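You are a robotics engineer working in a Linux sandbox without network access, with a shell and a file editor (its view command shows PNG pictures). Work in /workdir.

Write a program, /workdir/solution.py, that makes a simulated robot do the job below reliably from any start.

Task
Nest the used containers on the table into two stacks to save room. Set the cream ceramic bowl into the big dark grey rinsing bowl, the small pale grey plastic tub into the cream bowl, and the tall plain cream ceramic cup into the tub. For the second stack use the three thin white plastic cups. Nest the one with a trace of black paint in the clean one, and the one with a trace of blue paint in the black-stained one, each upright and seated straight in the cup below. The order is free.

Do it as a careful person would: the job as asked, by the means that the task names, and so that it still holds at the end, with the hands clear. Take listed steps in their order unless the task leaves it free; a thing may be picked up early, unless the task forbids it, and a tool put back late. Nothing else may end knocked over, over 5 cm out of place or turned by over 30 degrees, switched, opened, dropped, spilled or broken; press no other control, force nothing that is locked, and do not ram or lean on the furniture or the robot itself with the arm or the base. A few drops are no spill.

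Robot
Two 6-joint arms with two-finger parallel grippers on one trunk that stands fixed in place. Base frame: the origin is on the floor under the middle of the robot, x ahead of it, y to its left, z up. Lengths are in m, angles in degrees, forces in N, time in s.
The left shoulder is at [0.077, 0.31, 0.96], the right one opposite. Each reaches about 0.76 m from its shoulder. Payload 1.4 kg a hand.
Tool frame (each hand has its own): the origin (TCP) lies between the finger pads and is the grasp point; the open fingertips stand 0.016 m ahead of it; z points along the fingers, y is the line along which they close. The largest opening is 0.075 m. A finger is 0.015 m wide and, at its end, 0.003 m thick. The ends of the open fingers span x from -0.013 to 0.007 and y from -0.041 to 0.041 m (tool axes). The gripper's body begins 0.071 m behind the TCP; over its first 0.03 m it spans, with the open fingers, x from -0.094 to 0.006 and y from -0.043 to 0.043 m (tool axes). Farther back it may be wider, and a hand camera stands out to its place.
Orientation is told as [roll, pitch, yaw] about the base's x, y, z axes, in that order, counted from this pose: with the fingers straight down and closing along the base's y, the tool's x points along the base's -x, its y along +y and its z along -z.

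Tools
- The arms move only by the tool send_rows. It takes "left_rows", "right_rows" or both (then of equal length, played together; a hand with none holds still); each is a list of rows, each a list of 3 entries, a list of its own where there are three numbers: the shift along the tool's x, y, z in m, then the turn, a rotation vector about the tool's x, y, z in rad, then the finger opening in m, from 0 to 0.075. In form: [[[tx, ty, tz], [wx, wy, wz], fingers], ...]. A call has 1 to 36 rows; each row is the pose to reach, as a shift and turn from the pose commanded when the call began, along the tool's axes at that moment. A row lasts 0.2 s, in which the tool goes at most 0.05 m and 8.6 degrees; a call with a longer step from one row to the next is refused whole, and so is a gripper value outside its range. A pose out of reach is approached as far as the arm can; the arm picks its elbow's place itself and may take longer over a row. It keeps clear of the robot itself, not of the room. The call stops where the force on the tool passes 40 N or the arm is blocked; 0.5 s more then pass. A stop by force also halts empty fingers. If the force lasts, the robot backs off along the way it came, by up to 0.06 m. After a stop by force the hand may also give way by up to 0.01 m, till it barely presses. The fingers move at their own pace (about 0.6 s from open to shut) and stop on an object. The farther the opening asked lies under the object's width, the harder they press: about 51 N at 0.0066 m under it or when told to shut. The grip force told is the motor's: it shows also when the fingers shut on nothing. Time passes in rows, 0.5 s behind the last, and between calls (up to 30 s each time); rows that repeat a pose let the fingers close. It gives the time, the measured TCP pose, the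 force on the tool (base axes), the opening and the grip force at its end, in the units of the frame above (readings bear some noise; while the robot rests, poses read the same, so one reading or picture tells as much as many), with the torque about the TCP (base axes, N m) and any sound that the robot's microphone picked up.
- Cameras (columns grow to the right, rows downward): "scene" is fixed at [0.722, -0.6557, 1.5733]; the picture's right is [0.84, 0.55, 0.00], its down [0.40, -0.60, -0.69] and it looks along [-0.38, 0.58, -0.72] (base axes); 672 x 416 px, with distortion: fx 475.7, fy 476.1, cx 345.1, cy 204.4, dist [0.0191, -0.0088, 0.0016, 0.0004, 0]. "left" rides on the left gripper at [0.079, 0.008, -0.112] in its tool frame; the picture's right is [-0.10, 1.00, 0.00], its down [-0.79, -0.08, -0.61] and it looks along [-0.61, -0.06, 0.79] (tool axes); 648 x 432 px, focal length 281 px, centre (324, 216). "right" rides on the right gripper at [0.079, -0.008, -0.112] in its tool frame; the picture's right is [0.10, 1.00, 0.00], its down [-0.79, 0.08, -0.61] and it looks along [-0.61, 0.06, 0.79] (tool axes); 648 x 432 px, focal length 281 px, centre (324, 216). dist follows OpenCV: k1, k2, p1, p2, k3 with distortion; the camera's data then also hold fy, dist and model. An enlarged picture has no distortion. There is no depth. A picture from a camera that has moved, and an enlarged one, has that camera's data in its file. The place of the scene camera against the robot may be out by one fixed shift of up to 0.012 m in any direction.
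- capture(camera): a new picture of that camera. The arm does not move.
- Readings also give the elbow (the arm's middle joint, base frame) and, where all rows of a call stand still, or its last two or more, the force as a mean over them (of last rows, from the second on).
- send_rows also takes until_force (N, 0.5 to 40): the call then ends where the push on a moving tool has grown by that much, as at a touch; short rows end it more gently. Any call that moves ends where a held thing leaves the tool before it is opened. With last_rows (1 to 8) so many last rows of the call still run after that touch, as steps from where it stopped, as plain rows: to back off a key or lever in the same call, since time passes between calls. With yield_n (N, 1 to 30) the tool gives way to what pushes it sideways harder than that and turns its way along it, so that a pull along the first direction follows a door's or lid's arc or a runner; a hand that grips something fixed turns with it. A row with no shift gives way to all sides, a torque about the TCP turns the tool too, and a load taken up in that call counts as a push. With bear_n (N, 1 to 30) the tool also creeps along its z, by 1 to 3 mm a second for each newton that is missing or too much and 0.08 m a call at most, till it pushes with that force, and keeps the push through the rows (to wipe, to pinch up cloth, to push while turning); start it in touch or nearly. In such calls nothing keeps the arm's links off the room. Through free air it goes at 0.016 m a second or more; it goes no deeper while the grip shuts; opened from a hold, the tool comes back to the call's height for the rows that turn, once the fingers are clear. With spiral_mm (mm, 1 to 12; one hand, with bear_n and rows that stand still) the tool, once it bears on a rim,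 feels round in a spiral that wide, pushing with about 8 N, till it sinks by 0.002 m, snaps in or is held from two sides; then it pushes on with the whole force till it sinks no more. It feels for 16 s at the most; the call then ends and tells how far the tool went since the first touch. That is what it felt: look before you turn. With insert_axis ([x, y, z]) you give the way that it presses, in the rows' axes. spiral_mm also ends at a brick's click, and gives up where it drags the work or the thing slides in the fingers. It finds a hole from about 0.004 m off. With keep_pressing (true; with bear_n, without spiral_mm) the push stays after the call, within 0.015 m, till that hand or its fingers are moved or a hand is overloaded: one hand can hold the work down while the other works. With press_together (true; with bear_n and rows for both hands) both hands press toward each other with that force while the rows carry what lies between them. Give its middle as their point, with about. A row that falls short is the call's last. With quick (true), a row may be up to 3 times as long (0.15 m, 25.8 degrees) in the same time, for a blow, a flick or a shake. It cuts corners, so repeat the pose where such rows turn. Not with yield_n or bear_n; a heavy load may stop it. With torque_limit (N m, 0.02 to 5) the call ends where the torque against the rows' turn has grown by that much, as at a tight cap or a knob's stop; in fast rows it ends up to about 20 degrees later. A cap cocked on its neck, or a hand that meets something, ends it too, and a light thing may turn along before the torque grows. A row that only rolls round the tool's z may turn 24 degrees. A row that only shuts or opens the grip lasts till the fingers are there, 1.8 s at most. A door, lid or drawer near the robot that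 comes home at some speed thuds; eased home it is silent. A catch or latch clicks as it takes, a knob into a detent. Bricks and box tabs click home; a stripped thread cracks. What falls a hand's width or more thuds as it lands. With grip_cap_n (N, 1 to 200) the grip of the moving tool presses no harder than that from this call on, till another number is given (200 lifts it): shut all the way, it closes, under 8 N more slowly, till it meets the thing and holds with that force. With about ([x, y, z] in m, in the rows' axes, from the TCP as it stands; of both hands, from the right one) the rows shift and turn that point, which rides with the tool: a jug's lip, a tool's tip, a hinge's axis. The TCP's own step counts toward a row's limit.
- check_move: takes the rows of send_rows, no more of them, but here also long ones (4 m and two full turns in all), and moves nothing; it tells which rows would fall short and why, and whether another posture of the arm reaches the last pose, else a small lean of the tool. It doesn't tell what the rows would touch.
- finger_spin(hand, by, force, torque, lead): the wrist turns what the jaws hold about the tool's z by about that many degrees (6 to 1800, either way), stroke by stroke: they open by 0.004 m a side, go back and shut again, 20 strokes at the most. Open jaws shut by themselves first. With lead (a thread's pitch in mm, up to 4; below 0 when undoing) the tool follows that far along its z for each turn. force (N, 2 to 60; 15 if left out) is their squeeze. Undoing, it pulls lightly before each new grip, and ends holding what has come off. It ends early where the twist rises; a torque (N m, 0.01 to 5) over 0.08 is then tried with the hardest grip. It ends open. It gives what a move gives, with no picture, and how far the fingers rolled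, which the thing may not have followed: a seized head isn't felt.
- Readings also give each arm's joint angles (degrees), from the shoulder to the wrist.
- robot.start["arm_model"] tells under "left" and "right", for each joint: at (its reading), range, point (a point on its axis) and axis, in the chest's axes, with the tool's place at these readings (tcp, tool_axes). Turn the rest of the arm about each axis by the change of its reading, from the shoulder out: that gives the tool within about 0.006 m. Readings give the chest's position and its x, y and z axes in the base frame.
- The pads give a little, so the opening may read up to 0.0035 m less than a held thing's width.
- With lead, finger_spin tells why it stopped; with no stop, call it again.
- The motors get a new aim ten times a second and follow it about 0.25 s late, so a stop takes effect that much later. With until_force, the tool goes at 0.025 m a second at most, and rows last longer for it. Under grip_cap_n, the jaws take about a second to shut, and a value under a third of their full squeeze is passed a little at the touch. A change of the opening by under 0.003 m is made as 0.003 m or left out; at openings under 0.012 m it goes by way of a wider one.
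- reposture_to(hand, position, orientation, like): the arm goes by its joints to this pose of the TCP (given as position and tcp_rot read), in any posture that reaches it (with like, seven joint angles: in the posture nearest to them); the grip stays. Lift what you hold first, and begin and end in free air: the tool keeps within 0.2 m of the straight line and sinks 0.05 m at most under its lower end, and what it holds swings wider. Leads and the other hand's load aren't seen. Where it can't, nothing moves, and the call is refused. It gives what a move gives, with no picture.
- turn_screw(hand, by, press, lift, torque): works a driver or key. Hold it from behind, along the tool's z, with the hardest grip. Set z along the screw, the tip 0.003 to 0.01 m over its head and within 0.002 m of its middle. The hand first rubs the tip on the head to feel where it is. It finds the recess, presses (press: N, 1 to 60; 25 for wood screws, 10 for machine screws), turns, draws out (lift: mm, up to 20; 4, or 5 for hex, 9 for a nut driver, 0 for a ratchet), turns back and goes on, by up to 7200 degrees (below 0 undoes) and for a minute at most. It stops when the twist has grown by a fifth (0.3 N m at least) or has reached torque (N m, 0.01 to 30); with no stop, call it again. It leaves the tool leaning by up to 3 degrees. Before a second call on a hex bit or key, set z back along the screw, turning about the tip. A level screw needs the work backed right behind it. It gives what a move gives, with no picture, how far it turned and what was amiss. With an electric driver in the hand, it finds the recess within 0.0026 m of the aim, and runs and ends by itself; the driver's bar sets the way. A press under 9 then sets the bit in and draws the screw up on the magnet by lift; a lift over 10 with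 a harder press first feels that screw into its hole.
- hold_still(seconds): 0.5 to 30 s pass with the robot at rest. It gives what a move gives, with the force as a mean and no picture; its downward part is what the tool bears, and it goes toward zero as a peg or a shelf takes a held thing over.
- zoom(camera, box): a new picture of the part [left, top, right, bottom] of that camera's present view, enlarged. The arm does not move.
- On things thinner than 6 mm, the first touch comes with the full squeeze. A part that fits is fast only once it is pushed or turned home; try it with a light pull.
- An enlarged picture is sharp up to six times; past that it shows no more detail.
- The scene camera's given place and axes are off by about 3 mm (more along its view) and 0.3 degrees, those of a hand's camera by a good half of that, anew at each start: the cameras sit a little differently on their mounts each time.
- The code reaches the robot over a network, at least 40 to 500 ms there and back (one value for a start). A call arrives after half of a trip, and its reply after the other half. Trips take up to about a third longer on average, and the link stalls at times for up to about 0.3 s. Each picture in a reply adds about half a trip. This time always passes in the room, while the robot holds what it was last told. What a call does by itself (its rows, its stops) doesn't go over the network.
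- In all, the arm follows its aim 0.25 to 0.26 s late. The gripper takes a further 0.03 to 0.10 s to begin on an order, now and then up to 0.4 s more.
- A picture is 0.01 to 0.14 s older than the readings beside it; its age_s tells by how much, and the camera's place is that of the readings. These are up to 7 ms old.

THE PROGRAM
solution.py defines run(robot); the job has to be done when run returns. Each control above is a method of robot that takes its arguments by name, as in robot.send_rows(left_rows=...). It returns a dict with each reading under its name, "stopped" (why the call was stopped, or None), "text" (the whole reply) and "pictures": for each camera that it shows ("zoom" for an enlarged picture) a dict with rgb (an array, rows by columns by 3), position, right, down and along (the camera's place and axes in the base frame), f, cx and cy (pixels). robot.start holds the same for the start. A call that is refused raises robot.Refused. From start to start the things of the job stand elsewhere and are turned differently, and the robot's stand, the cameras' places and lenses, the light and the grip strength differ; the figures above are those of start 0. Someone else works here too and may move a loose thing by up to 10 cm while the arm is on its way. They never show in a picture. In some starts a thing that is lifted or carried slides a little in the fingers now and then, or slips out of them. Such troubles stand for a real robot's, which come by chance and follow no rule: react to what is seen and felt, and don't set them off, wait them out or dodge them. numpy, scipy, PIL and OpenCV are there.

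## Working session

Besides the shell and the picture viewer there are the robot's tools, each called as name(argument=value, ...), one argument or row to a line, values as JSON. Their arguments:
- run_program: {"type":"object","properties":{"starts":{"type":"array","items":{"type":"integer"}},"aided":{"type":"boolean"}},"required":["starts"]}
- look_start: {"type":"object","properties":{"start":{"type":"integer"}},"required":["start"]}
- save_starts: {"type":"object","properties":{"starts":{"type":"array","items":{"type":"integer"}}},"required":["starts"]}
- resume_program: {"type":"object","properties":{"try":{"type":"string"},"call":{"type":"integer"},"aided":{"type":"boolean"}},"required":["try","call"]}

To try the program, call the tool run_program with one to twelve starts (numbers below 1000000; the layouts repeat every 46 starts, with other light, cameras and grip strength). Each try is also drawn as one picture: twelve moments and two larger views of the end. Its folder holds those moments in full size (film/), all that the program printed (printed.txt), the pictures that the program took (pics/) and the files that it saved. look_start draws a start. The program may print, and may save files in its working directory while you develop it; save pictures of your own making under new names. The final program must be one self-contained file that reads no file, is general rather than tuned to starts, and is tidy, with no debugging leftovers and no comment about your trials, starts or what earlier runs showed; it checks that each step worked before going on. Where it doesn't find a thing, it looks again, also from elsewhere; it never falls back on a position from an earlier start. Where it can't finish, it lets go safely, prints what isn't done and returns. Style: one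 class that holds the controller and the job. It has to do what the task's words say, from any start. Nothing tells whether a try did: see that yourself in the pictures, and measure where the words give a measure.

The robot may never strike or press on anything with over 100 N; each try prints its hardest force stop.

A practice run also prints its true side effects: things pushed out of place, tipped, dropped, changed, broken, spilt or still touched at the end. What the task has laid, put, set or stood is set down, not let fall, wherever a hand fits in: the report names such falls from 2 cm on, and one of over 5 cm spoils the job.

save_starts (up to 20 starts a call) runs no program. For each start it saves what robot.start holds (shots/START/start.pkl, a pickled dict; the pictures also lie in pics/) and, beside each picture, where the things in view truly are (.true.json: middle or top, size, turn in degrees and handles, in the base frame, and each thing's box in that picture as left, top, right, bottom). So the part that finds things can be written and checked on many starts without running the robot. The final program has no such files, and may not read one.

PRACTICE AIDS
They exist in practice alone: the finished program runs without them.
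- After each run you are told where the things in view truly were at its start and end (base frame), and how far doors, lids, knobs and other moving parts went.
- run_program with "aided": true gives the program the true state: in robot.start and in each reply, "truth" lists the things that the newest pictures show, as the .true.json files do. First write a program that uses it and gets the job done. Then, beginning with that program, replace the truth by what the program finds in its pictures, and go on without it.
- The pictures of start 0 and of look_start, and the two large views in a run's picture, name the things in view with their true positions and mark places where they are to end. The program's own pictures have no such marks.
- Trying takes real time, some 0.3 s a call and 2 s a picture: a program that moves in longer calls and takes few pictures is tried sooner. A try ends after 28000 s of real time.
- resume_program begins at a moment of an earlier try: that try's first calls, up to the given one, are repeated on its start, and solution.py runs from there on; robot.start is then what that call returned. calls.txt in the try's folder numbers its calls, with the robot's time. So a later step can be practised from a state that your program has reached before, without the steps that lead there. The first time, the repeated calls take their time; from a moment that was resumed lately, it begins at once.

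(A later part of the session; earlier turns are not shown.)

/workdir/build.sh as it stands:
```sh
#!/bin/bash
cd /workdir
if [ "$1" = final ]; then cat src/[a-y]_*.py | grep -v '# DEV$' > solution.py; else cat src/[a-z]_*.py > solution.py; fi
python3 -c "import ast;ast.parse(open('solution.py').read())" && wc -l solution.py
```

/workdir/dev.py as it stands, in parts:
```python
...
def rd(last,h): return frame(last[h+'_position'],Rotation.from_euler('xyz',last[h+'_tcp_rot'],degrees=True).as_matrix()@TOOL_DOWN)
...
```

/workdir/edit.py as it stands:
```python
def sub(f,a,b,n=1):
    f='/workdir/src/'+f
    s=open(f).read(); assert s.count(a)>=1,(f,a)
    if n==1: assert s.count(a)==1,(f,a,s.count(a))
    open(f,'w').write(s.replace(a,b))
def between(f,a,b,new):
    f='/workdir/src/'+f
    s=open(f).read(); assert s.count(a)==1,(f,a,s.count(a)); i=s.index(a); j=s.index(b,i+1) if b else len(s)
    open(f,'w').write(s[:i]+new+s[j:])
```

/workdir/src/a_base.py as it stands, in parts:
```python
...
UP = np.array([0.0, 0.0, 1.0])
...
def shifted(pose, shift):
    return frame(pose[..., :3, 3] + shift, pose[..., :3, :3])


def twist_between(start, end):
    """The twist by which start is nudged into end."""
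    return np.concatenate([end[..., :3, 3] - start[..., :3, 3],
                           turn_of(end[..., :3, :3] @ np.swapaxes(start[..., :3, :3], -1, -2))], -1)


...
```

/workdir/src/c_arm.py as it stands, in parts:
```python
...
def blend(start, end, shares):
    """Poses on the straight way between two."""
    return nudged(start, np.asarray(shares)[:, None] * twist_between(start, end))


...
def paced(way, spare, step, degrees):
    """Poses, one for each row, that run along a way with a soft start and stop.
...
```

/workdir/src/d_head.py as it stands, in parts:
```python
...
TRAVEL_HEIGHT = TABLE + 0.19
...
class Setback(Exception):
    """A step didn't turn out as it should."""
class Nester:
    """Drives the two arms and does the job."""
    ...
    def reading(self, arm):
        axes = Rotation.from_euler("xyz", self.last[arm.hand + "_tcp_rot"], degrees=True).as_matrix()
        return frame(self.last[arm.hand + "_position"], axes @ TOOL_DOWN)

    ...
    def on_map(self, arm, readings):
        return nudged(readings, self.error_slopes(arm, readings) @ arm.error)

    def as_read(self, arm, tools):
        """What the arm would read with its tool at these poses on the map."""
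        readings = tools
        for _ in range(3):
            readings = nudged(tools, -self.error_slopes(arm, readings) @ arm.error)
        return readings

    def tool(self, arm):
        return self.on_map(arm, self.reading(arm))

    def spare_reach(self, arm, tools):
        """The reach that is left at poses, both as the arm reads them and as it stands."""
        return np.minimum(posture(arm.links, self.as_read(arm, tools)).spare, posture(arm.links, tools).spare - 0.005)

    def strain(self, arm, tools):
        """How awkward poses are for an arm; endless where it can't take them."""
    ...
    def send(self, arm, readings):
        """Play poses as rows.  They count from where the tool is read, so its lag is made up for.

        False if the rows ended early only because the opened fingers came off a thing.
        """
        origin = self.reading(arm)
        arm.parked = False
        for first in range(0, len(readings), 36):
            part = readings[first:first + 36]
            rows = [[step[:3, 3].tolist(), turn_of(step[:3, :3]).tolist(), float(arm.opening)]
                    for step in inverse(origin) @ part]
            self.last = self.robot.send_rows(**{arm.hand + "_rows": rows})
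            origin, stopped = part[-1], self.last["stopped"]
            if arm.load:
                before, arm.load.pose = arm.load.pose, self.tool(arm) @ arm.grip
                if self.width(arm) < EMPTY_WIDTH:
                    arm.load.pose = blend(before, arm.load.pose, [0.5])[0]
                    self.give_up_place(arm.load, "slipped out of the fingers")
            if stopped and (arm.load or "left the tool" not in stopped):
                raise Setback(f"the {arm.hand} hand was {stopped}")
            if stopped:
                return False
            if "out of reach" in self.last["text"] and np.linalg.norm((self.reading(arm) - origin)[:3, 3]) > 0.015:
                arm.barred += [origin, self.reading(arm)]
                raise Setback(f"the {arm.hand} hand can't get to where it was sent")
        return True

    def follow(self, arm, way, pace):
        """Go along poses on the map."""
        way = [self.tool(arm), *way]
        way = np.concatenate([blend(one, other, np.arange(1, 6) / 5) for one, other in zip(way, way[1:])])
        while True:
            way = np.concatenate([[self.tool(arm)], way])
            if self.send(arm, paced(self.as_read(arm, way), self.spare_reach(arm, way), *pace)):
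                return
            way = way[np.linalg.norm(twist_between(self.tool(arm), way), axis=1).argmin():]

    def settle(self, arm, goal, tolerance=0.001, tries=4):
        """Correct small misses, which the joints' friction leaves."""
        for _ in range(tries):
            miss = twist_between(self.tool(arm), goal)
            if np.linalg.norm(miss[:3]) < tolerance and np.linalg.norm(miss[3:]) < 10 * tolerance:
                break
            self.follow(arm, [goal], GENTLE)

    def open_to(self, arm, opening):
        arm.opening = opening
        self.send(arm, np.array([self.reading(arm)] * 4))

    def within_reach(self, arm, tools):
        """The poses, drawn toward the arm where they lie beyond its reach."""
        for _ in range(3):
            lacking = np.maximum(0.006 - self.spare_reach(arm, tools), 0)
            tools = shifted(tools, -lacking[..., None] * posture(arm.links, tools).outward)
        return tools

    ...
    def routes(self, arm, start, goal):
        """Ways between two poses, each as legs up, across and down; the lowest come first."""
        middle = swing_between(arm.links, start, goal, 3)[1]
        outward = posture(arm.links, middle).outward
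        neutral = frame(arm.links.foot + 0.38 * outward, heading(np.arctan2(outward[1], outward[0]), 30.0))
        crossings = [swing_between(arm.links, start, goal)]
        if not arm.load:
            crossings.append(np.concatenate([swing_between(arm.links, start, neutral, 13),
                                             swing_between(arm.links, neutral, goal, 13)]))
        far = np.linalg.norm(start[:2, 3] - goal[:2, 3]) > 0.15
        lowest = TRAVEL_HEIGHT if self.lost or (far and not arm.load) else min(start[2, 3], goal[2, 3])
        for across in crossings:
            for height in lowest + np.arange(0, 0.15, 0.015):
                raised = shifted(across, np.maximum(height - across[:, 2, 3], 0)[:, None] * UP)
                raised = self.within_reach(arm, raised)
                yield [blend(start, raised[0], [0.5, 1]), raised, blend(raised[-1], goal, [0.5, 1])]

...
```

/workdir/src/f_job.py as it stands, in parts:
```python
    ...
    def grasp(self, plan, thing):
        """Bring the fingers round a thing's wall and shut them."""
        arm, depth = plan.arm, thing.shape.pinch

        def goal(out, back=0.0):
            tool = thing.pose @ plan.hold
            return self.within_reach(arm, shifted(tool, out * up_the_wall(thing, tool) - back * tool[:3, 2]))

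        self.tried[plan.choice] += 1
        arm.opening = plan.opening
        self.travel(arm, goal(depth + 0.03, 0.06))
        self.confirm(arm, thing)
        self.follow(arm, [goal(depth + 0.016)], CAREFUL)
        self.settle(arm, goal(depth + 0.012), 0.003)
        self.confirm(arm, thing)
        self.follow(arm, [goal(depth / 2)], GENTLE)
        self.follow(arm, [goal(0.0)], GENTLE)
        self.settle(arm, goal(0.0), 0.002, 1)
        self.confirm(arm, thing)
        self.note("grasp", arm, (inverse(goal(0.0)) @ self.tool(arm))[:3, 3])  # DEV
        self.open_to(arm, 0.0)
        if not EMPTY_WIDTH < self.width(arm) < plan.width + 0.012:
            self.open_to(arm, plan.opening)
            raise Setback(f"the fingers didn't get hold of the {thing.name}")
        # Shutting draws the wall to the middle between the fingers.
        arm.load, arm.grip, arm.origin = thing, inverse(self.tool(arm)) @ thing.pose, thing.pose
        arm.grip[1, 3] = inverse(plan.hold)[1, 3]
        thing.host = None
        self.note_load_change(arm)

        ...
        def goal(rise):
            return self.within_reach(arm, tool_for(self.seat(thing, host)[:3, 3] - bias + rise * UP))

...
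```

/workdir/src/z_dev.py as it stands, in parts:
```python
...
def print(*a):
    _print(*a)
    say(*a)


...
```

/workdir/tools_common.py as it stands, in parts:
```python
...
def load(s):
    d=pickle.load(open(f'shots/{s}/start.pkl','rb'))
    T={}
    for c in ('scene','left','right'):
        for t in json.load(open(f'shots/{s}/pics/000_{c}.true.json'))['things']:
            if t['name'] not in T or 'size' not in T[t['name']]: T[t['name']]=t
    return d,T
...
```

```bash
cd /workdir && grep -n -B6 -A6 "out of reach" runs/032_start103/log.txt | cut -c1-260; grep -n -B12 -A8 "slipped" runs/032_start142/log.txt | cut -c1-260
```

```text
37-        c50 touch [4.4 2.2] F [-2. -1. -1.]
38-        c51 touch [ 2.2 -0. ] F [-5. -2.  0.]
39-        c52 touch [ 0. -0.] F [-1. -0.  1.]
40-c56 t84 r place:1485 sup0.59/284 d[ 2.1  3.1 -1.5] [ 0.6  0.1 -0.2] w18.0 g0 F[-1.  0. -2.] basin@[ 340. -209.] z0.750 t0 y-19 bowl@[ 338. -208.] z0.761 t2 y38
41-        c56 seat [ 0.7 -1.  10.6  1.3 79.2] F [0. 1. 1.]
42-PLAN tub True ('right', 20, -1, 0.21)
43:   !! call 57 None ['right hand out of reach, approached as far as the arm can: row 3 (row 3: joint 4 at its end (1 is at the shoulder); short by 0.006 m and 0.0 degrees)']
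44-c60 t93 r grasp:1379 sup0.73/167 d[-5.  -5.3  2.2] [-0.8 -0.   0.4] w33.0 g0 F[ 2. -0.  1.] 
45-     place tub True 0.75/167 [ 0.3  0.3 -0.7]
46-c63 t97 r grasp:1382 sup0.71/151 d[-1.1 -0.6 -0.8] [-0.3  0.   0.1] w33.0 g0 F[ 1. -0.  2.] 
47-     place tub True 0.71/151 [ 0.1  0.  -0.1]
48-c66 t100 r grasp:1386 sup0.72/144 d[-0.8 -0.3  0.1] [-0.1 -0.   0.1] w33.0 g0 F[ 0. -1.  2.] 
49-     place tub True 0.72/144 [ 0.   0.  -0.1]
7-PLAN bowl True ('left', 20, -1, 1.54)
8-c23 t46 l tie:1131 sup0.57/738 d[  3.1 -12.3   5. ] [-1.9 -1.7  1.9] w75.0 g0 F[-3.  2. -3.] 
9-PLAN bowl True ('left', 10, -1, 1.34)
10-c26 t51 l grasp:1379 sup0.61/510 d[1.2 0.4 0.5] [-0.8  0.5  0.1] w34.0 g0 F[ 1. -1.  1.] 
11-     place bowl True 0.68/146 [-0.1 -0.7  1.1]
12-c29 t55 l grasp:1382 sup0.61/235 d[ 0.3  1.1 -0.5] [-0.2 -0.2  0.2] w34.0 g0 F[-0. -1.  3.] 
13-     place bowl True 0.61/142 [-0.1 -0.5  0.6]
14-c32 t59 l grasp:1386 sup0.56/175 d[-0.3  0.  -0.1] [-0.  -0.1  0.1] w34.0 g0 F[-1. -1.  1.] 
15-     place bowl True 0.53/139 [-0.  -0.2  0.2]
16-        c32 grasp [ 1.5 -0.3  0.8] F [-1. -1.  1.]
17-c36 t65 l advance:1630 sup0.72/54 d[ 0.5 -0.6  1. ] [ 0.1  0.  -0.1] w5.0 g50 F[ 2. -2. -5.] | grip0.56/117 [ 2.1 -2.6 -1. ] [ 0.9  0.2 -0.9] lean2.1 z0.7869 bowl@[326. 239.] z0.783 t2 y-77
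18-   !! call 38 stopped in row 1 (left hand): the held thing left the tool; the commanded pose is now the measured one []
19:Setback: the bowl slipped out of the fingers.
20-  at c38 t68
21-     place blue cup True 0.82/174 [-3.   2.3  0.4]
22-     place mug True 0.79/174 [ 0.3 -1.5  1.7]
23-     place black cup True 0.84/178 [-0.7  0.6 -0.4]
24-     place clean cup True 0.84/177 [-1.4  2.5 -0.1]
25-     place basin True 0.63/128 [-0.1  0.3 -0.2]
26-     place tub True 0.72/179 [ 0.3 -1.4  0.8]
27-  regain c48 ['bowl'] [344. 143. 776.] lean 0 truth [0.336, 0.14, 0.778] 0
```

```bash
cd /workdir && python3 - <<'EOF'
from edit import *
sub('d_head.py','''            if "out of reach" in self.last["text"] and np.linalg.norm((self.reading(arm) - origin)[:3, 3]) > 0.015:
                arm.barred += [origin, self.reading(arm)]
                raise Setback(f"the {arm.hand} hand can't get to where it was sent")
''','''            short = "out of reach" in self.last["text"] and np.linalg.norm((self.reading(arm) - origin)[:3, 3]) > 0.015
            if short and np.isfinite(self.strain(arm, self.on_map(arm, origin))):
                arm.barred += [origin, self.reading(arm)]
                raise Setback(f"the {arm.hand} hand can't get to where it was sent")
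''')
sub('d_head.py','''                raised = shifted(across, np.maximum(height - across[:, 2, 3], 0)[:, None] * UP)
                raised = self.within_reach(arm, raised)
''','''                lifts = np.outer([1, 0.75, 0.5, 0.25, 0], np.maximum(height - across[:, 2, 3], 0))
                levels = self.within_reach(arm, shifted(across, lifts[..., None] * UP))
                raised = levels[np.isfinite(self.strain(arm, levels)).argmax(0), range(len(across))]
''')
EOF
grep -n "^def shifted" -A6 src/a_base.py; grep -n "^def nudged" -A6 src/a_base.py;  grep -n "^def frame" -A8 src/a_base.py
cat > route_test.py <<'EOF'
exec(open('/workdir/dev.py').read())
class Fake:
    def __init__(s,d): s.start=d
import glob
for run in ['032_start103','032_start24','032_start100','032_start142','032_start144']:
    start,moves=pickle.load(open(f'runs/{run}/moves.pkl','rb'))
    d,T=load(0); n=Nester(Fake(d)); n.lost=[]
    bad=0; tot=0; t0=time.time(); low=[]
    for (c0,k0,r0),(c1,k1,r1) in zip(moves[::7],moves[9::7]):
        for arm in n.arms:
            a,b=rd(r0,arm.hand),rd(r1,arm.hand)
            if np.linalg.norm((a-b)[:2,3])<0.15: continue
            legs=next(n.routes(arm,a,b)); tot+=1
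            if legs[1][:,2,3].min()<TRAVEL_HEIGHT-0.005: low.append((c0,np.round(legs[1][:,2,3]-TRAVEL_HEIGHT,2).clip(None,0).tolist()))
    print(run,tot,len(low),round((time.time()-t0)/tot,3))
    for l in low: print('  ',l)
print(n.strain(n.arms[0],n.tool(n.arms[0])))
n.arms[0].barred+=[n.reading(n.arms[0])]
print(n.strain(n.arms[0],n.tool(n.arms[0])), n.strain(n.arms[0],shifted(n.tool(n.arms[0]),np.outer([0.02,0.04,0.06],UP))))
print(next(n.routes(n.arms[0],n.tool(n.arms[0]),shifted(n.tool(n.arms[0]),np.array([0.2,-0.1,-0.15]))))[1][:,2,3])
EOF
python3 route_test.py
```

```text
96:def shifted(pose, shift):
97-    return frame(pose[..., :3, 3] + shift, pose[..., :3, :3])
98-
99-
100-def twist_between(start, end):
101-    """The twist by which start is nudged into end."""
102-    return np.concatenate([end[..., :3, 3] - start[..., :3, 3],
91:def nudged(pose, twist):
92-    """A pose turned on the spot and shifted, both in the base's axes."""
93-    return frame(pose[..., :3, 3] + twist[..., :3], turn(twist[..., 3:]) @ pose[..., :3, :3])
94-
95-
96-def shifted(pose, shift):
97-    return frame(pose[..., :3, 3] + shift, pose[..., :3, :3])
68:def frame(position, axes=np.eye(3)):
69-    position = np.asarray(position, float)
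70-    out = np.zeros(np.broadcast_shapes(position.shape[:-1], axes.shape[:-2]) + (4, 4))
71-    out[..., :3, :3], out[..., :3, 3], out[..., 3, 3] = axes, position, 1.0
72-    return out
73-
74-
75-def inverse(pose):
76-    return np.linalg.inv(pose)
032_start103 13 1 0.017
   (57, [0.0, -0.01, -0.01, 0.0, 0.0, 0.0, 0.0, 0.0, 0.0, 0.0, 0.0, 0.0, 0.0, 0.0, 0.0, 0.0, 0.0, 0.0, 0.0, 0.0, 0.0, 0.0, 0.0, 0.0, 0.0])
032_start24 15 0 0.018
032_start100 15 0 0.017
032_start142 15 0 0.017
032_start144 16 0 0.016
inf
inf [inf inf inf]
[1.0326 1.0263 1.0201 1.0138 1.0076 1.0013 0.9951 0.9889 0.9826 0.9763 0.9701 0.9638 0.9576 0.9513 0.9451 0.94   0.94   0.94   0.94   0.94   0.94   0.94   0.94   0.94   0.94  ]
```

```bash
cd /workdir && python3 - <<'EOF'
from edit import *
between('d_head.py','''            if stopped:
                return False
            short''','''        return True

    def follow''','''            short = "out of reach" in self.last["text"] and np.linalg.norm((self.reading(arm) - origin)[:3, 3]) > 0.015
            if short and np.isfinite(self.strain(arm, self.tool(arm))):
                arm.barred += [origin, self.reading(arm)]
                raise Setback(f"the {arm.hand} hand can't get to where it was sent")
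            if stopped or short:
                return False
''')
sub('d_head.py','''        False if the rows ended early only because the opened fingers came off a thing.
''','''        False if the rows ended early for a harmless reason: at a known limit, or as open fingers came off a thing.
''')
between('d_head.py','''        """Go along poses on the map."""''','''    def settle''','''        """Go along poses on the map; where the rows end early, go on toward a pose a little farther along."""
        way = [self.tool(arm), *way]
        way = np.concatenate([blend(one, other, np.arange(1, 6) / 5) for one, other in zip(way, way[1:])])
        for _ in range(5):
            way = np.concatenate([[self.tool(arm)], way])
            if self.send(arm, paced(self.as_read(arm, way), self.spare_reach(arm, way), *pace)):
                break
            reached = np.linalg.norm(twist_between(self.tool(arm), way), axis=1).argmin()
            way = way[min(reached + 10, len(way) - 1):]

''')
sub('f_job.py','''        self.open_to(arm, 0.0)
        if not EMPTY''','''        if np.linalg.norm((self.tool(arm) - goal(0.0))[:3, 3]) > 0.012:
            raise Setback(f"the fingers don't get round the wall of the {thing.name}")
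        self.open_to(arm, 0.0)
        if not EMPTY''')
EOF
sed -n '/def send/,/def settle/p' src/d_head.py; grep -h " grasp \[" runs/0[12]*/log.txt runs/032*/log.txt | sed 's/.*grasp \[\([^]]*\)\].*/\1/' | python3 -c "
import sys,numpy as np
a=np.array([[float(x) for x in l.split()] for l in sys.stdin]); n=np.linalg.norm(a,axis=1); print(len(n),np.percentile(n,[50,90,99]),np.sort(n)[-12:]); print(a[np.argsort(n)[-12:]])"
```

```text
    def send(self, arm, readings):
        """Play poses as rows.  They count from where the tool is read, so its lag is made up for.

        False if the rows ended early for a harmless reason: at a known limit, or as open fingers came off a thing.
        """
        origin = self.reading(arm)
        arm.parked = False
        for first in range(0, len(readings), 36):
            part = readings[first:first + 36]
            rows = [[step[:3, 3].tolist(), turn_of(step[:3, :3]).tolist(), float(arm.opening)]
                    for step in inverse(origin) @ part]
            self.last = self.robot.send_rows(**{arm.hand + "_rows": rows})
            origin, stopped = part[-1], self.last["stopped"]
            if arm.load:
                before, arm.load.pose = arm.load.pose, self.tool(arm) @ arm.grip
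                if self.width(arm) < EMPTY_WIDTH:
                    arm.load.pose = blend(before, arm.load.pose, [0.5])[0]
                    self.give_up_place(arm.load, "slipped out of the fingers")
            if stopped and (arm.load or "left the tool" not in stopped):
                raise Setback(f"the {arm.hand} hand was {stopped}")
            short = "out of reach" in self.last["text"] and np.linalg.norm((self.reading(arm) - origin)[:3, 3]) > 0.015
            if short and np.isfinite(self.strain(arm, self.tool(arm))):
                arm.barred += [origin, self.reading(arm)]
                raise Setback(f"the {arm.hand} hand can't get to where it was sent")
            if stopped or short:
                return False
        return True

    def follow(self, arm, way, pace):
        """Go along poses on the map; where the rows end early, go on toward a pose a little farther along."""
        way = [self.tool(arm), *way]
        way = np.concatenate([blend(one, other, np.arange(1, 6) / 5) for one, other in zip(way, way[1:])])
        for _ in range(5):
            way = np.concatenate([[self.tool(arm)], way])
            if self.send(arm, paced(self.as_read(arm, way), self.spare_reach(arm, way), *pace)):
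                break
            reached = np.linalg.norm(twist_between(self.tool(arm), way), axis=1).argmin()
            way = way[min(reached + 10, len(way) - 1):]

    def settle(self, arm, goal, tolerance=0.001, tries=4):
359 [1.75214155 3.9235187  6.75512465] [6.34034699 6.44437739 6.49692235 6.5        6.5368188  6.66033032
 6.69402719 6.73275575 6.78601503 7.47596148 8.59825564 8.96325834]
[[ 5.6 -2.   2.2]
 [ 4.3 -0.   4.8]
 [ 1.6  4.3  4.6]
 [-2.4  5.7  2. ]
 [ 3.   5.8  0.3]
 [ 4.4 -3.   4. ]
 [ 5.9 -2.6  1.8]
 [ 0.4 -4.6 -4.9]
 [ 3.7 -5.6 -1. ]
 [ 7.1 -0.8  2.2]
 [ 5.4 -1.1  6.6]
 [ 6.5  4.   4.7]]
```

```bash
cd /workdir && ./build.sh
```

```text
1856 solution.py
```

run_program(
  starts=[103,149,70,146,105],
  aided=true,
)

```text
start 103: the program ran to its end; ended at 330 s after 237 calls; force stops 0; side effects: none; picture: runs/033_start103/film.png
truly, at the start (base frame, m): blank bowl middle [0.331, 0.035, 0.778], turned -6.0 degrees; grey rinsing bowl middle [0.343, -0.203, 0.782], turned -20.0 degrees; shard tub middle [0.48, 0.0, 0.78], turned -90.0 degrees; blank cup middle [0.7, -0.367, 0.795], turned 16.0 degrees; black paint cup middle [0.247, -0.485, 0.778], turned -24.0 degrees; mixing cup middle [0.474, -0.422, 0.778], turned 43.0 degrees; blue paint cup middle [0.454, -0.563, 0.778], turned -162.0 degrees; rubber stamp middle [0.57, 0.28, 0.789], turned -90.0 degrees
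truly, at the end (base frame, m): blank bowl middle [0.342, -0.204, 0.79], turned 47.0 degrees; grey rinsing bowl middle [0.344, -0.205, 0.782], turned -21.0 degrees; shard tub middle [0.342, -0.204, 0.807], turned -109.0 degrees; blank cup middle [0.342, -0.204, 0.826], turned 62.0 degrees; black paint cup middle [0.478, -0.421, 0.809], turned 39.0 degrees; mixing cup middle [0.478, -0.421, 0.778], turned 45.0 degrees; blue paint cup middle [0.478, -0.421, 0.841], turned -141.0 degrees
truly, parts that move: kitchen scale tare button slides from 0 (shut) to 2 (open) mm: -0 at the start, -0 to -0 on the way, -0 at the end; lilac turntable turns from 0 (shut) to 360 (open) degrees: -0 at the start, -0 to -0 on the way, -0 at the end
END [('bowl', 1.1), ('black', 0.0), ('tub', 1.0), ('mug', 1.2), ('blue', 0.0)] truth [('bowl', 1), ('tub', 1), ('mug', 1), ('blue', 1)]
END t328 calls 237 cpu 47

start 149: the program ran to its end; ended at 288 s after 218 calls; force stops 0; side effects: none; picture: runs/033_start149/film.png
truly, at the start (base frame, m): blank bowl middle [0.331, 0.035, 0.778], turned -6.0 degrees; grey rinsing bowl middle [0.343, -0.203, 0.782], turned -21.0 degrees; shard tub middle [0.48, 0.0, 0.78], turned -90.0 degrees; blank cup middle [0.7, -0.367, 0.795], turned 16.0 degrees; black paint cup middle [0.247, -0.485, 0.778], turned -24.0 degrees; mixing cup middle [0.474, -0.422, 0.778], turned 43.0 degrees; blue paint cup middle [0.454, -0.563, 0.778], turned -162.0 degrees; rubber stamp middle [0.57, 0.28, 0.789], turned -90.0 degrees; wooden stirring stick middle [0.6, -0.09, 0.754], turned 0.0 degrees
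truly, at the end (base frame, m): blank bowl middle [0.335, -0.201, 0.789], turned 38.0 degrees; grey rinsing bowl middle [0.342, -0.204, 0.782], turned -20.0 degrees; shard tub middle [0.337, -0.2, 0.806], turned -101.0 degrees; blank cup middle [0.337, -0.201, 0.825], turned 68.0 degrees; black paint cup middle [0.469, -0.42, 0.809], turned 34.0 degrees; mixing cup middle [0.469, -0.42, 0.778], turned 39.0 degrees; blue paint cup middle [0.469, -0.42, 0.841], turned -143.0 degrees
truly, parts that move: kitchen scale tare button slides from 0 (shut) to 2 (open) mm: -0 at the start, -0 to -0 on the way, -0 at the end; lilac turntable turns from 0 (shut) to 360 (open) degrees: -0 at the start, -0 to -0 on the way, -0 at the end
END [('mug', 3.3), ('black', 0.0), ('bowl', 2.4), ('tub', 2.7), ('blue', 0.0)] truth [('bowl', 3), ('tub', 3), ('mug', 3), ('blue', 1)]
END t286 calls 218 cpu 43

start 70: the program ran to its end; ended at 460 s after 262 calls; force stops 0; side effects: none; picture: runs/033_start70/film.png
truly, at the start (base frame, m): blank bowl middle [0.692, 0.387, 0.778], turned -43.0 degrees; grey rinsing bowl middle [0.544, 0.115, 0.782], turned 124.0 degrees; shard tub middle [0.764, 0.156, 0.78], turned -135.0 degrees; blank cup middle [0.56, -0.246, 0.795], turned -122.0 degrees; black paint cup middle [0.377, 0.002, 0.778], turned 136.0 degrees; mixing cup middle [0.412, -0.185, 0.778], turned 162.0 degrees; blue paint cup middle [0.278, -0.221, 0.778], turned -42.0 degrees; blank tile middle [0.071, -0.354, 0.754], turned -135.0 degrees; leopard spotted pot middle [0.396, -0.449, 0.845], turned -135.0 degrees; lilac turntable middle [0.378, -0.454, 0.782], turned to -0.0 degrees (shut 0.0, open 360.0)
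truly, at the end (base frame, m): blank bowl middle [0.547, 0.109, 0.788], turned -76.0 degrees; grey rinsing bowl middle [0.544, 0.114, 0.782], turned 124.0 degrees; shard tub middle [0.546, 0.108, 0.806], turned -123.0 degrees; blank cup middle [0.546, 0.11, 0.824], turned -94.0 degrees; black paint cup middle [0.413, -0.188, 0.81], turned 97.0 degrees; mixing cup middle [0.413, -0.188, 0.778], turned 163.0 degrees; blue paint cup middle [0.413, -0.187, 0.842], turned -80.0 degrees; lid middle [0.29, -0.788, 0.893], turned -145.0 degrees; foam dabber middle [0.275, -0.622, 0.756], turned -29.0 degrees; water jug middle [0.163, -0.841, 0.822], turned -125.0 degrees; blank tile middle [0.071, -0.354, 0.754], turned -135.0 degrees; leopard spotted pot middle [0.396, -0.449, 0.845], turned -135.0 degrees; paint bottle middle [0.29, -0.788, 0.824], turned -145.0 degrees; lilac turntable middle [0.378, -0.454, 0.782], turned to -0.0 degrees (shut 0.0, open 360.0); blank plate middle [0.0, -0.792, 0.76], turned -135.0 degrees; banding wheel middle [0.378, -0.454, 0.761], turned -135.0 degrees
truly, parts that move: lilac turntable turns from 0 (shut) to 360 (open) degrees: -0 at the start, -0 to -0 on the way, -0 at the end; kitchen scale tare button slides from 0 (shut) to 2 (open) mm: -0 at the start, -0 to -0 on the way, -0 at the end
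END [('bowl', 2.8), ('tub', 1.7), ('mug', 4.4), ('black', 0.0), ('blue', 0.0)] truth [('bowl', 2), ('tub', 4), ('mug', 4)]
END t459 calls 262 cpu 59

start 146: the program ran to its end; ended at 369 s after 257 calls; force stops 0; side effects: none; picture: runs/033_start146/film.png
truly, at the start (base frame, m): blank bowl middle [0.7, 0.373, 0.778], turned 4.0 degrees; grey rinsing bowl middle [0.552, 0.103, 0.782], turned 128.0 degrees; shard tub middle [0.764, 0.156, 0.78], turned -135.0 degrees; blank cup middle [0.65, -0.131, 0.795], turned 54.0 degrees; black paint cup middle [0.368, 0.064, 0.778], turned 76.0 degrees; mixing cup middle [0.392, -0.069, 0.778], turned 173.0 degrees; blue paint cup middle [0.269, -0.163, 0.778], turned 19.0 degrees
truly, at the end (base frame, m): blank bowl middle [0.552, 0.104, 0.786], turned -28.0 degrees; grey rinsing bowl middle [0.552, 0.104, 0.782], turned 128.0 degrees; shard tub middle [0.554, 0.105, 0.803], turned -128.0 degrees; blank cup middle [0.553, 0.104, 0.822], turned 92.0 degrees; black paint cup middle [0.391, -0.065, 0.81], turned 59.0 degrees; mixing cup middle [0.391, -0.065, 0.778], turned 174.0 degrees; blue paint cup middle [0.391, -0.065, 0.841], turned -13.0 degrees; foam dabber middle [0.275, -0.622, 0.756], turned -29.0 degrees; water jug middle [0.163, -0.841, 0.822], turned -125.0 degrees; paint bottle middle [0.29, -0.788, 0.824], turned -145.0 degrees; blank tile middle [0.071, -0.354, 0.754], turned -135.0 degrees; leopard spotted pot middle [0.396, -0.449, 0.845], turned -135.0 degrees; blank plate middle [0.0, -0.792, 0.76], turned -135.0 degrees; lilac turntable middle [0.378, -0.454, 0.782], turned to -0.0 degrees (shut 0.0, open 360.0); banding wheel middle [0.378, -0.454, 0.761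], turned -135.0 degrees; small test tile middle [0.442, -0.669, 0.752], turned -117.0 degrees
truly, parts that move: lilac turntable turns from 0 (shut) to 360 (open) degrees: -0 at the start, -0 to -0 on the way, -0 at the end; kitchen scale tare button slides from 0 (shut) to 2 (open) mm: -0 at the start, -0 to -0 on the way, -0 at the end
END [('mug', 3.9), ('bowl', 3.1), ('black', 0.0), ('tub', 1.3), ('blue', 0.0)] truth [('bowl', 1), ('tub', 4), ('mug', 4), ('blue', 1)]
END t368 calls 257 cpu 53

start 105: the program ran to its end; ended at 348 s after 252 calls; force stops 0; side effects: none; picture: runs/033_start105/film.png
truly, at the start (base frame, m): blank bowl middle [0.358, 0.383, 0.778], turned 64.0 degrees; grey rinsing bowl middle [0.424, 0.069, 0.782], turned -169.0 degrees; shard tub middle [0.53, 0.35, 0.78], turned -90.0 degrees; blank cup middle [0.722, -0.054, 0.795], turned 18.0 degrees; black paint cup middle [0.329, -0.157, 0.778], turned 84.0 degrees; mixing cup middle [0.474, -0.117, 0.778], turned 67.0 degrees; blue paint cup middle [0.459, -0.226, 0.778], turned 160.0 degrees; kitchen scale tare button middle [0.618, 0.319, 0.769], slid to -0.0 (shut 0.0, open 0.002)
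truly, at the end (base frame, m): blank bowl middle [0.423, 0.067, 0.79], turned -4.0 degrees; grey rinsing bowl middle [0.425, 0.067, 0.782], turned -168.0 degrees; shard tub middle [0.423, 0.066, 0.807], turned -141.0 degrees; blank cup middle [0.423, 0.067, 0.826], turned 38.0 degrees; black paint cup middle [0.476, -0.118, 0.809], turned 71.0 degrees; mixing cup middle [0.476, -0.117, 0.778], turned 69.0 degrees; blue paint cup middle [0.477, -0.118, 0.841], turned 179.0 degrees; blank tile middle [0.4, -0.5, 0.754], turned -90.0 degrees; blank tile middle [0.4, -0.63, 0.754], turned -90.0 degrees
truly, parts that move: kitchen scale tare button slides from 0 (shut) to 2 (open) mm: -0 at the start, -0 to -0 on the way, -0 at the end; lilac turntable turns from 0 (shut) to 360 (open) degrees: -0 at the start, -0 to -0 on the way, -0 at the end
Setback: the tub is no longer where it was.
  at c69 t104
  regain c81 ['tub'] [474. 422. 778.] lean 0 truth [0.472, 0.425, 0.78] 0
END [('bowl', 1.3), ('mug', 0.6), ('black', 0.0), ('blue', 0.0), ('tub', 2.4)] truth [('bowl', 1), ('black', 1), ('blue', 1)]
END t347 calls 252 cpu 50
```

```bash
cd /workdir && grep -c "out of reach" runs/033_*/log.txt; ./build.sh final && cp solution.py final_v3.py && awk 'length>120' solution.py | wc -l && grep -n "DEV\|say(\|self.note(" solution.py | wc -l && python3 -m py_compile solution.py && (python3 -m pyflakes solution.py 2>/dev/null; true)
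```

```text
runs/033_start103/log.txt:2
runs/033_start105/log.txt:0
runs/033_start146/log.txt:0
runs/033_start149/log.txt:0
runs/033_start70/log.txt:0
1700 solution.py
0
0
```

run_program(
  starts=[25,26,27,28,29],
)

```text
start 25: the program ran to its end; ended at 364 s after 248 calls; force stops 0; side effects: none; picture: runs/034_start25/film.png
truly, at the start (base frame, m): blank bowl middle [0.409, 0.37, 0.778], turned -109.0 degrees; grey rinsing bowl middle [0.463, 0.114, 0.782], turned -10.0 degrees; shard tub middle [0.58, 0.3, 0.78], turned -90.0 degrees; blank cup middle [0.7, -0.072, 0.795], turned 115.0 degrees; black paint cup middle [0.337, -0.239, 0.778], turned -6.0 degrees; mixing cup middle [0.463, -0.056, 0.778], turned 32.0 degrees; blue paint cup middle [0.52, -0.291, 0.778], turned 9.0 degrees
truly, at the end (base frame, m): blank bowl middle [0.466, 0.111, 0.79], turned -179.0 degrees; grey rinsing bowl middle [0.464, 0.111, 0.782], turned -9.0 degrees; shard tub middle [0.467, 0.111, 0.807], turned -107.0 degrees; blank cup middle [0.466, 0.11, 0.826], turned 129.0 degrees; black paint cup middle [0.464, -0.056, 0.809], turned 3.0 degrees; mixing cup middle [0.464, -0.055, 0.778], turned 32.0 degrees; blue paint cup middle [0.464, -0.056, 0.842], turned 38.0 degrees; blank tile middle [0.45, -0.55, 0.754], turned -90.0 degrees; blank tile middle [0.45, -0.68, 0.754], turned -90.0 degrees
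truly, parts that move: kitchen scale tare button slides from 0 (shut) to 2 (open) mm: -0 at the start, -0 to -0 on the way, -0 at the end; lilac turntable turns from 0 (shut) to 360 (open) degrees: -0 at the start, -0 to -0 on the way, -0 at the end
Setback: the tub is no longer where it was.

start 26: the program ran to its end; ended at 400 s after 274 calls; force stops 0; side effects: none; picture: runs/034_start26/film.png
truly, at the start (base frame, m): blank bowl middle [0.414, 0.233, 0.778], turned -85.0 degrees; grey rinsing bowl middle [0.43, -0.029, 0.782], turned -94.0 degrees; shard tub middle [0.58, 0.15, 0.78], turned -90.0 degrees; blank cup middle [0.609, -0.132, 0.795], turned -68.0 degrees; black paint cup middle [0.41, -0.273, 0.778], turned 96.0 degrees; mixing cup middle [0.569, -0.267, 0.778], turned 133.0 degrees; blue paint cup middle [0.487, -0.383, 0.778], turned 35.0 degrees
truly, at the end (base frame, m): blank bowl middle [0.431, -0.029, 0.789], turned -126.0 degrees; grey rinsing bowl middle [0.43, -0.03, 0.782], turned -94.0 degrees; shard tub middle [0.43, -0.028, 0.806], turned -108.0 degrees; blank cup middle [0.43, -0.028, 0.825], turned -58.0 degrees; black paint cup middle [0.568, -0.267, 0.81], turned 96.0 degrees; mixing cup middle [0.568, -0.267, 0.778], turned 133.0 degrees; blue paint cup middle [0.568, -0.267, 0.843], turned 30.0 degrees; blank tile middle [0.45, -0.7, 0.754], turned -90.0 degrees
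truly, parts that move: lilac turntable turns from 0 (shut) to 360 (open) degrees: -0 at the start, -0 to -0 on the way, -0 at the end; kitchen scale tare button slides from 0 (shut) to 2 (open) mm: -0 at the start, -0 to -0 on the way, -0 at the end
Setback: the bowl is no longer where it was.

start 27: the program ran to its end; ended at 319 s after 233 calls; force stops 0; side effects: none; picture: runs/034_start27/film.png
truly, at the start (base frame, m): blank bowl middle [0.424, 0.248, 0.778], turned 76.0 degrees; grey rinsing bowl middle [0.437, 0.012, 0.782], turned -180.0 degrees; shard tub middle [0.58, 0.2, 0.78], turned -90.0 degrees; blank cup middle [0.668, -0.003, 0.795], turned 157.0 degrees; black paint cup middle [0.417, -0.319, 0.778], turned -74.0 degrees; mixing cup middle [0.375, -0.168, 0.778], turned 59.0 degrees; blue paint cup middle [0.548, -0.368, 0.778], turned -163.0 degrees
truly, at the end (base frame, m): blank bowl middle [0.44, 0.012, 0.789], turned 34.0 degrees; grey rinsing bowl middle [0.44, 0.012, 0.782], turned -179.0 degrees; shard tub middle [0.442, 0.013, 0.806], turned -122.0 degrees; blank cup middle [0.441, 0.012, 0.825], turned 143.0 degrees; black paint cup middle [0.38, -0.169, 0.81], turned -55.0 degrees; mixing cup middle [0.38, -0.169, 0.778], turned 59.0 degrees; blue paint cup middle [0.38, -0.169, 0.841], turned -137.0 degrees; blank tile middle [0.45, -0.65, 0.754], turned -90.0 degrees
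truly, parts that move: lilac turntable turns from 0 (shut) to 360 (open) degrees: -0 at the start, -0 to -0 on the way, -0 at the end; kitchen scale tare button slides from 0 (shut) to 2 (open) mm: -0 at the start, -0 to -0 on the way, -0 at the end

start 28: the program ran to its end; ended at 443 s after 308 calls; force stops 0; side effects: none; picture: runs/034_start28/film.png
truly, at the start (base frame, m): blank bowl middle [0.339, 0.113, 0.778], turned -116.0 degrees; grey rinsing bowl middle [0.512, -0.029, 0.782], turned -148.0 degrees; shard tub middle [0.481, 0.198, 0.78], turned -45.0 degrees; blank cup middle [0.777, 0.171, 0.795], turned -34.0 degrees; black paint cup middle [0.603, -0.235, 0.778], turned -69.0 degrees; mixing cup middle [0.699, -0.119, 0.778], turned -81.0 degrees; blue paint cup middle [0.808, -0.275, 0.778], turned -3.0 degrees; rubber stamp middle [0.346, 0.46, 0.789], turned -45.0 degrees; order ticket middle [0.431, 0.545, 0.751], its own corners [[0.356, 0.528, 0.75], [0.423, 0.468, 0.75], [0.506, 0.561, 0.75], [0.439, 0.621, 0.75]], 100% lying open; kitchen scale middle [0.58, 0.34, 0.759], turned -41.0 degrees; wire drying rack middle [0.58, 0.651, 0.761], turned -45.0 degrees
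truly, at the end (base frame, m): blank bowl middle [0.516, -0.026, 0.786], turned 162.0 degrees; grey rinsing bowl middle [0.515, -0.028, 0.782], turned -148.0 degrees; shard tub middle [0.516, -0.028, 0.803], turned -67.0 degrees; blank cup middle [0.516, -0.027, 0.822], turned -85.0 degrees; black paint cup middle [0.694, -0.121, 0.809], turned -54.0 degrees; mixing cup middle [0.694, -0.121, 0.778], turned -85.0 degrees; blue paint cup middle [0.694, -0.12, 0.842], turned -41.0 degrees; rubber stamp middle [0.346, 0.46, 0.789], turned -45.0 degrees; order ticket middle [0.431, 0.545, 0.751], its own corners [[0.356, 0.528, 0.75], [0.423, 0.468, 0.75], [0.506, 0.561, 0.75], [0.439, 0.621, 0.75]], 100% lying open
truly, parts that move: kitchen scale tare button slides from 0 (shut) to 2 (open) mm: -0 at the start, -0 to -0 on the way, -0 at the end; lilac turntable turns from 0 (shut) to 360 (open) degrees: -0 at the start, -0 to -0 on the way, -0 at the end

start 29: the program ran to its end; ended at 323 s after 274 calls; force stops 0; side effects: none; picture: runs/034_start29/film.png
truly, at the start (base frame, m): blank bowl middle [0.395, 0.301, 0.778], turned 25.0 degrees; grey rinsing bowl middle [0.476, 0.051, 0.782], turned 89.0 degrees; shard tub middle [0.58, 0.25, 0.78], turned -90.0 degrees; blank cup middle [0.722, 0.013, 0.795], turned -65.0 degrees; black paint cup middle [0.409, -0.261, 0.778], turned 170.0 degrees; mixing cup middle [0.494, -0.173, 0.778], turned -90.0 degrees; blue paint cup middle [0.548, -0.26, 0.778], turned -176.0 degrees
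truly, at the end (base frame, m): blank bowl middle [0.478, 0.049, 0.789], turned -22.0 degrees; grey rinsing bowl middle [0.477, 0.05, 0.782], turned 89.0 degrees; shard tub middle [0.477, 0.05, 0.807], turned -114.0 degrees; blank cup middle [0.477, 0.05, 0.826], turned -46.0 degrees; black paint cup middle [0.492, -0.178, 0.809], turned 173.0 degrees; mixing cup middle [0.492, -0.178, 0.778], turned -88.0 degrees; blue paint cup middle [0.491, -0.178, 0.841], turned -165.0 degrees; blank tile middle [0.45, -0.6, 0.754], turned -90.0 degrees; blank tile middle [0.45, -0.73, 0.754], turned -90.0 degrees
truly, parts that move: kitchen scale tare button slides from 0 (shut) to 2 (open) mm: -0 at the start, -0 to -0 on the way, -0 at the end; lilac turntable turns from 0 (shut) to 360 (open) degrees: -0 at the start, -0 to -0 on the way, -0 at the end
Setback: the bowl is no longer where it was.
```

```bash
cd /workdir && grep "out of reach" runs/033_start103/log.txt | cut -c1-220; ls runs/034_start25/film; python3 - <<'EOF'
import glob,cv2,numpy as np
rows=[]
for s in (25,26,27,28,29):
    z=sorted(glob.glob(f'runs/034_start{s}/pics/*_zoom.png'))[-2:]; sc=sorted(glob.glob(f'runs/034_start{s}/pics/*_scene.png'))[-1]
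    ims=[cv2.resize(cv2.imread(f),(480,297)) for f in [sc]+z]
    cv2.putText(ims[0],str(s),(5,25),0,0.9,(0,255,255),2); rows.append(np.hstack(ims))
cv2.imwrite('pics/m.png',np.vstack(rows))
EOF
```

```text
   !! call 57 None ['right hand out of reach, approached as far as the arm can: row 3 (row 3: joint 4 at its end (1 is at the shoulder); short by 0.007 m and 0.0 degrees)']
   !! call 58 None ['right hand out of reach, approached as far as the arm can: row 2 (row 2: joint 4 at its end (1 is at the shoulder); short by 0.005 m and 1.0 degrees)']
00_0s.png
01_25s.png
02_42s.png
03_64s.png
04_90s.png
05_115s.png
06_137s.png
07_175s.png
08_220s.png
09_274s.png
10_325s.png
11_364s.png
```

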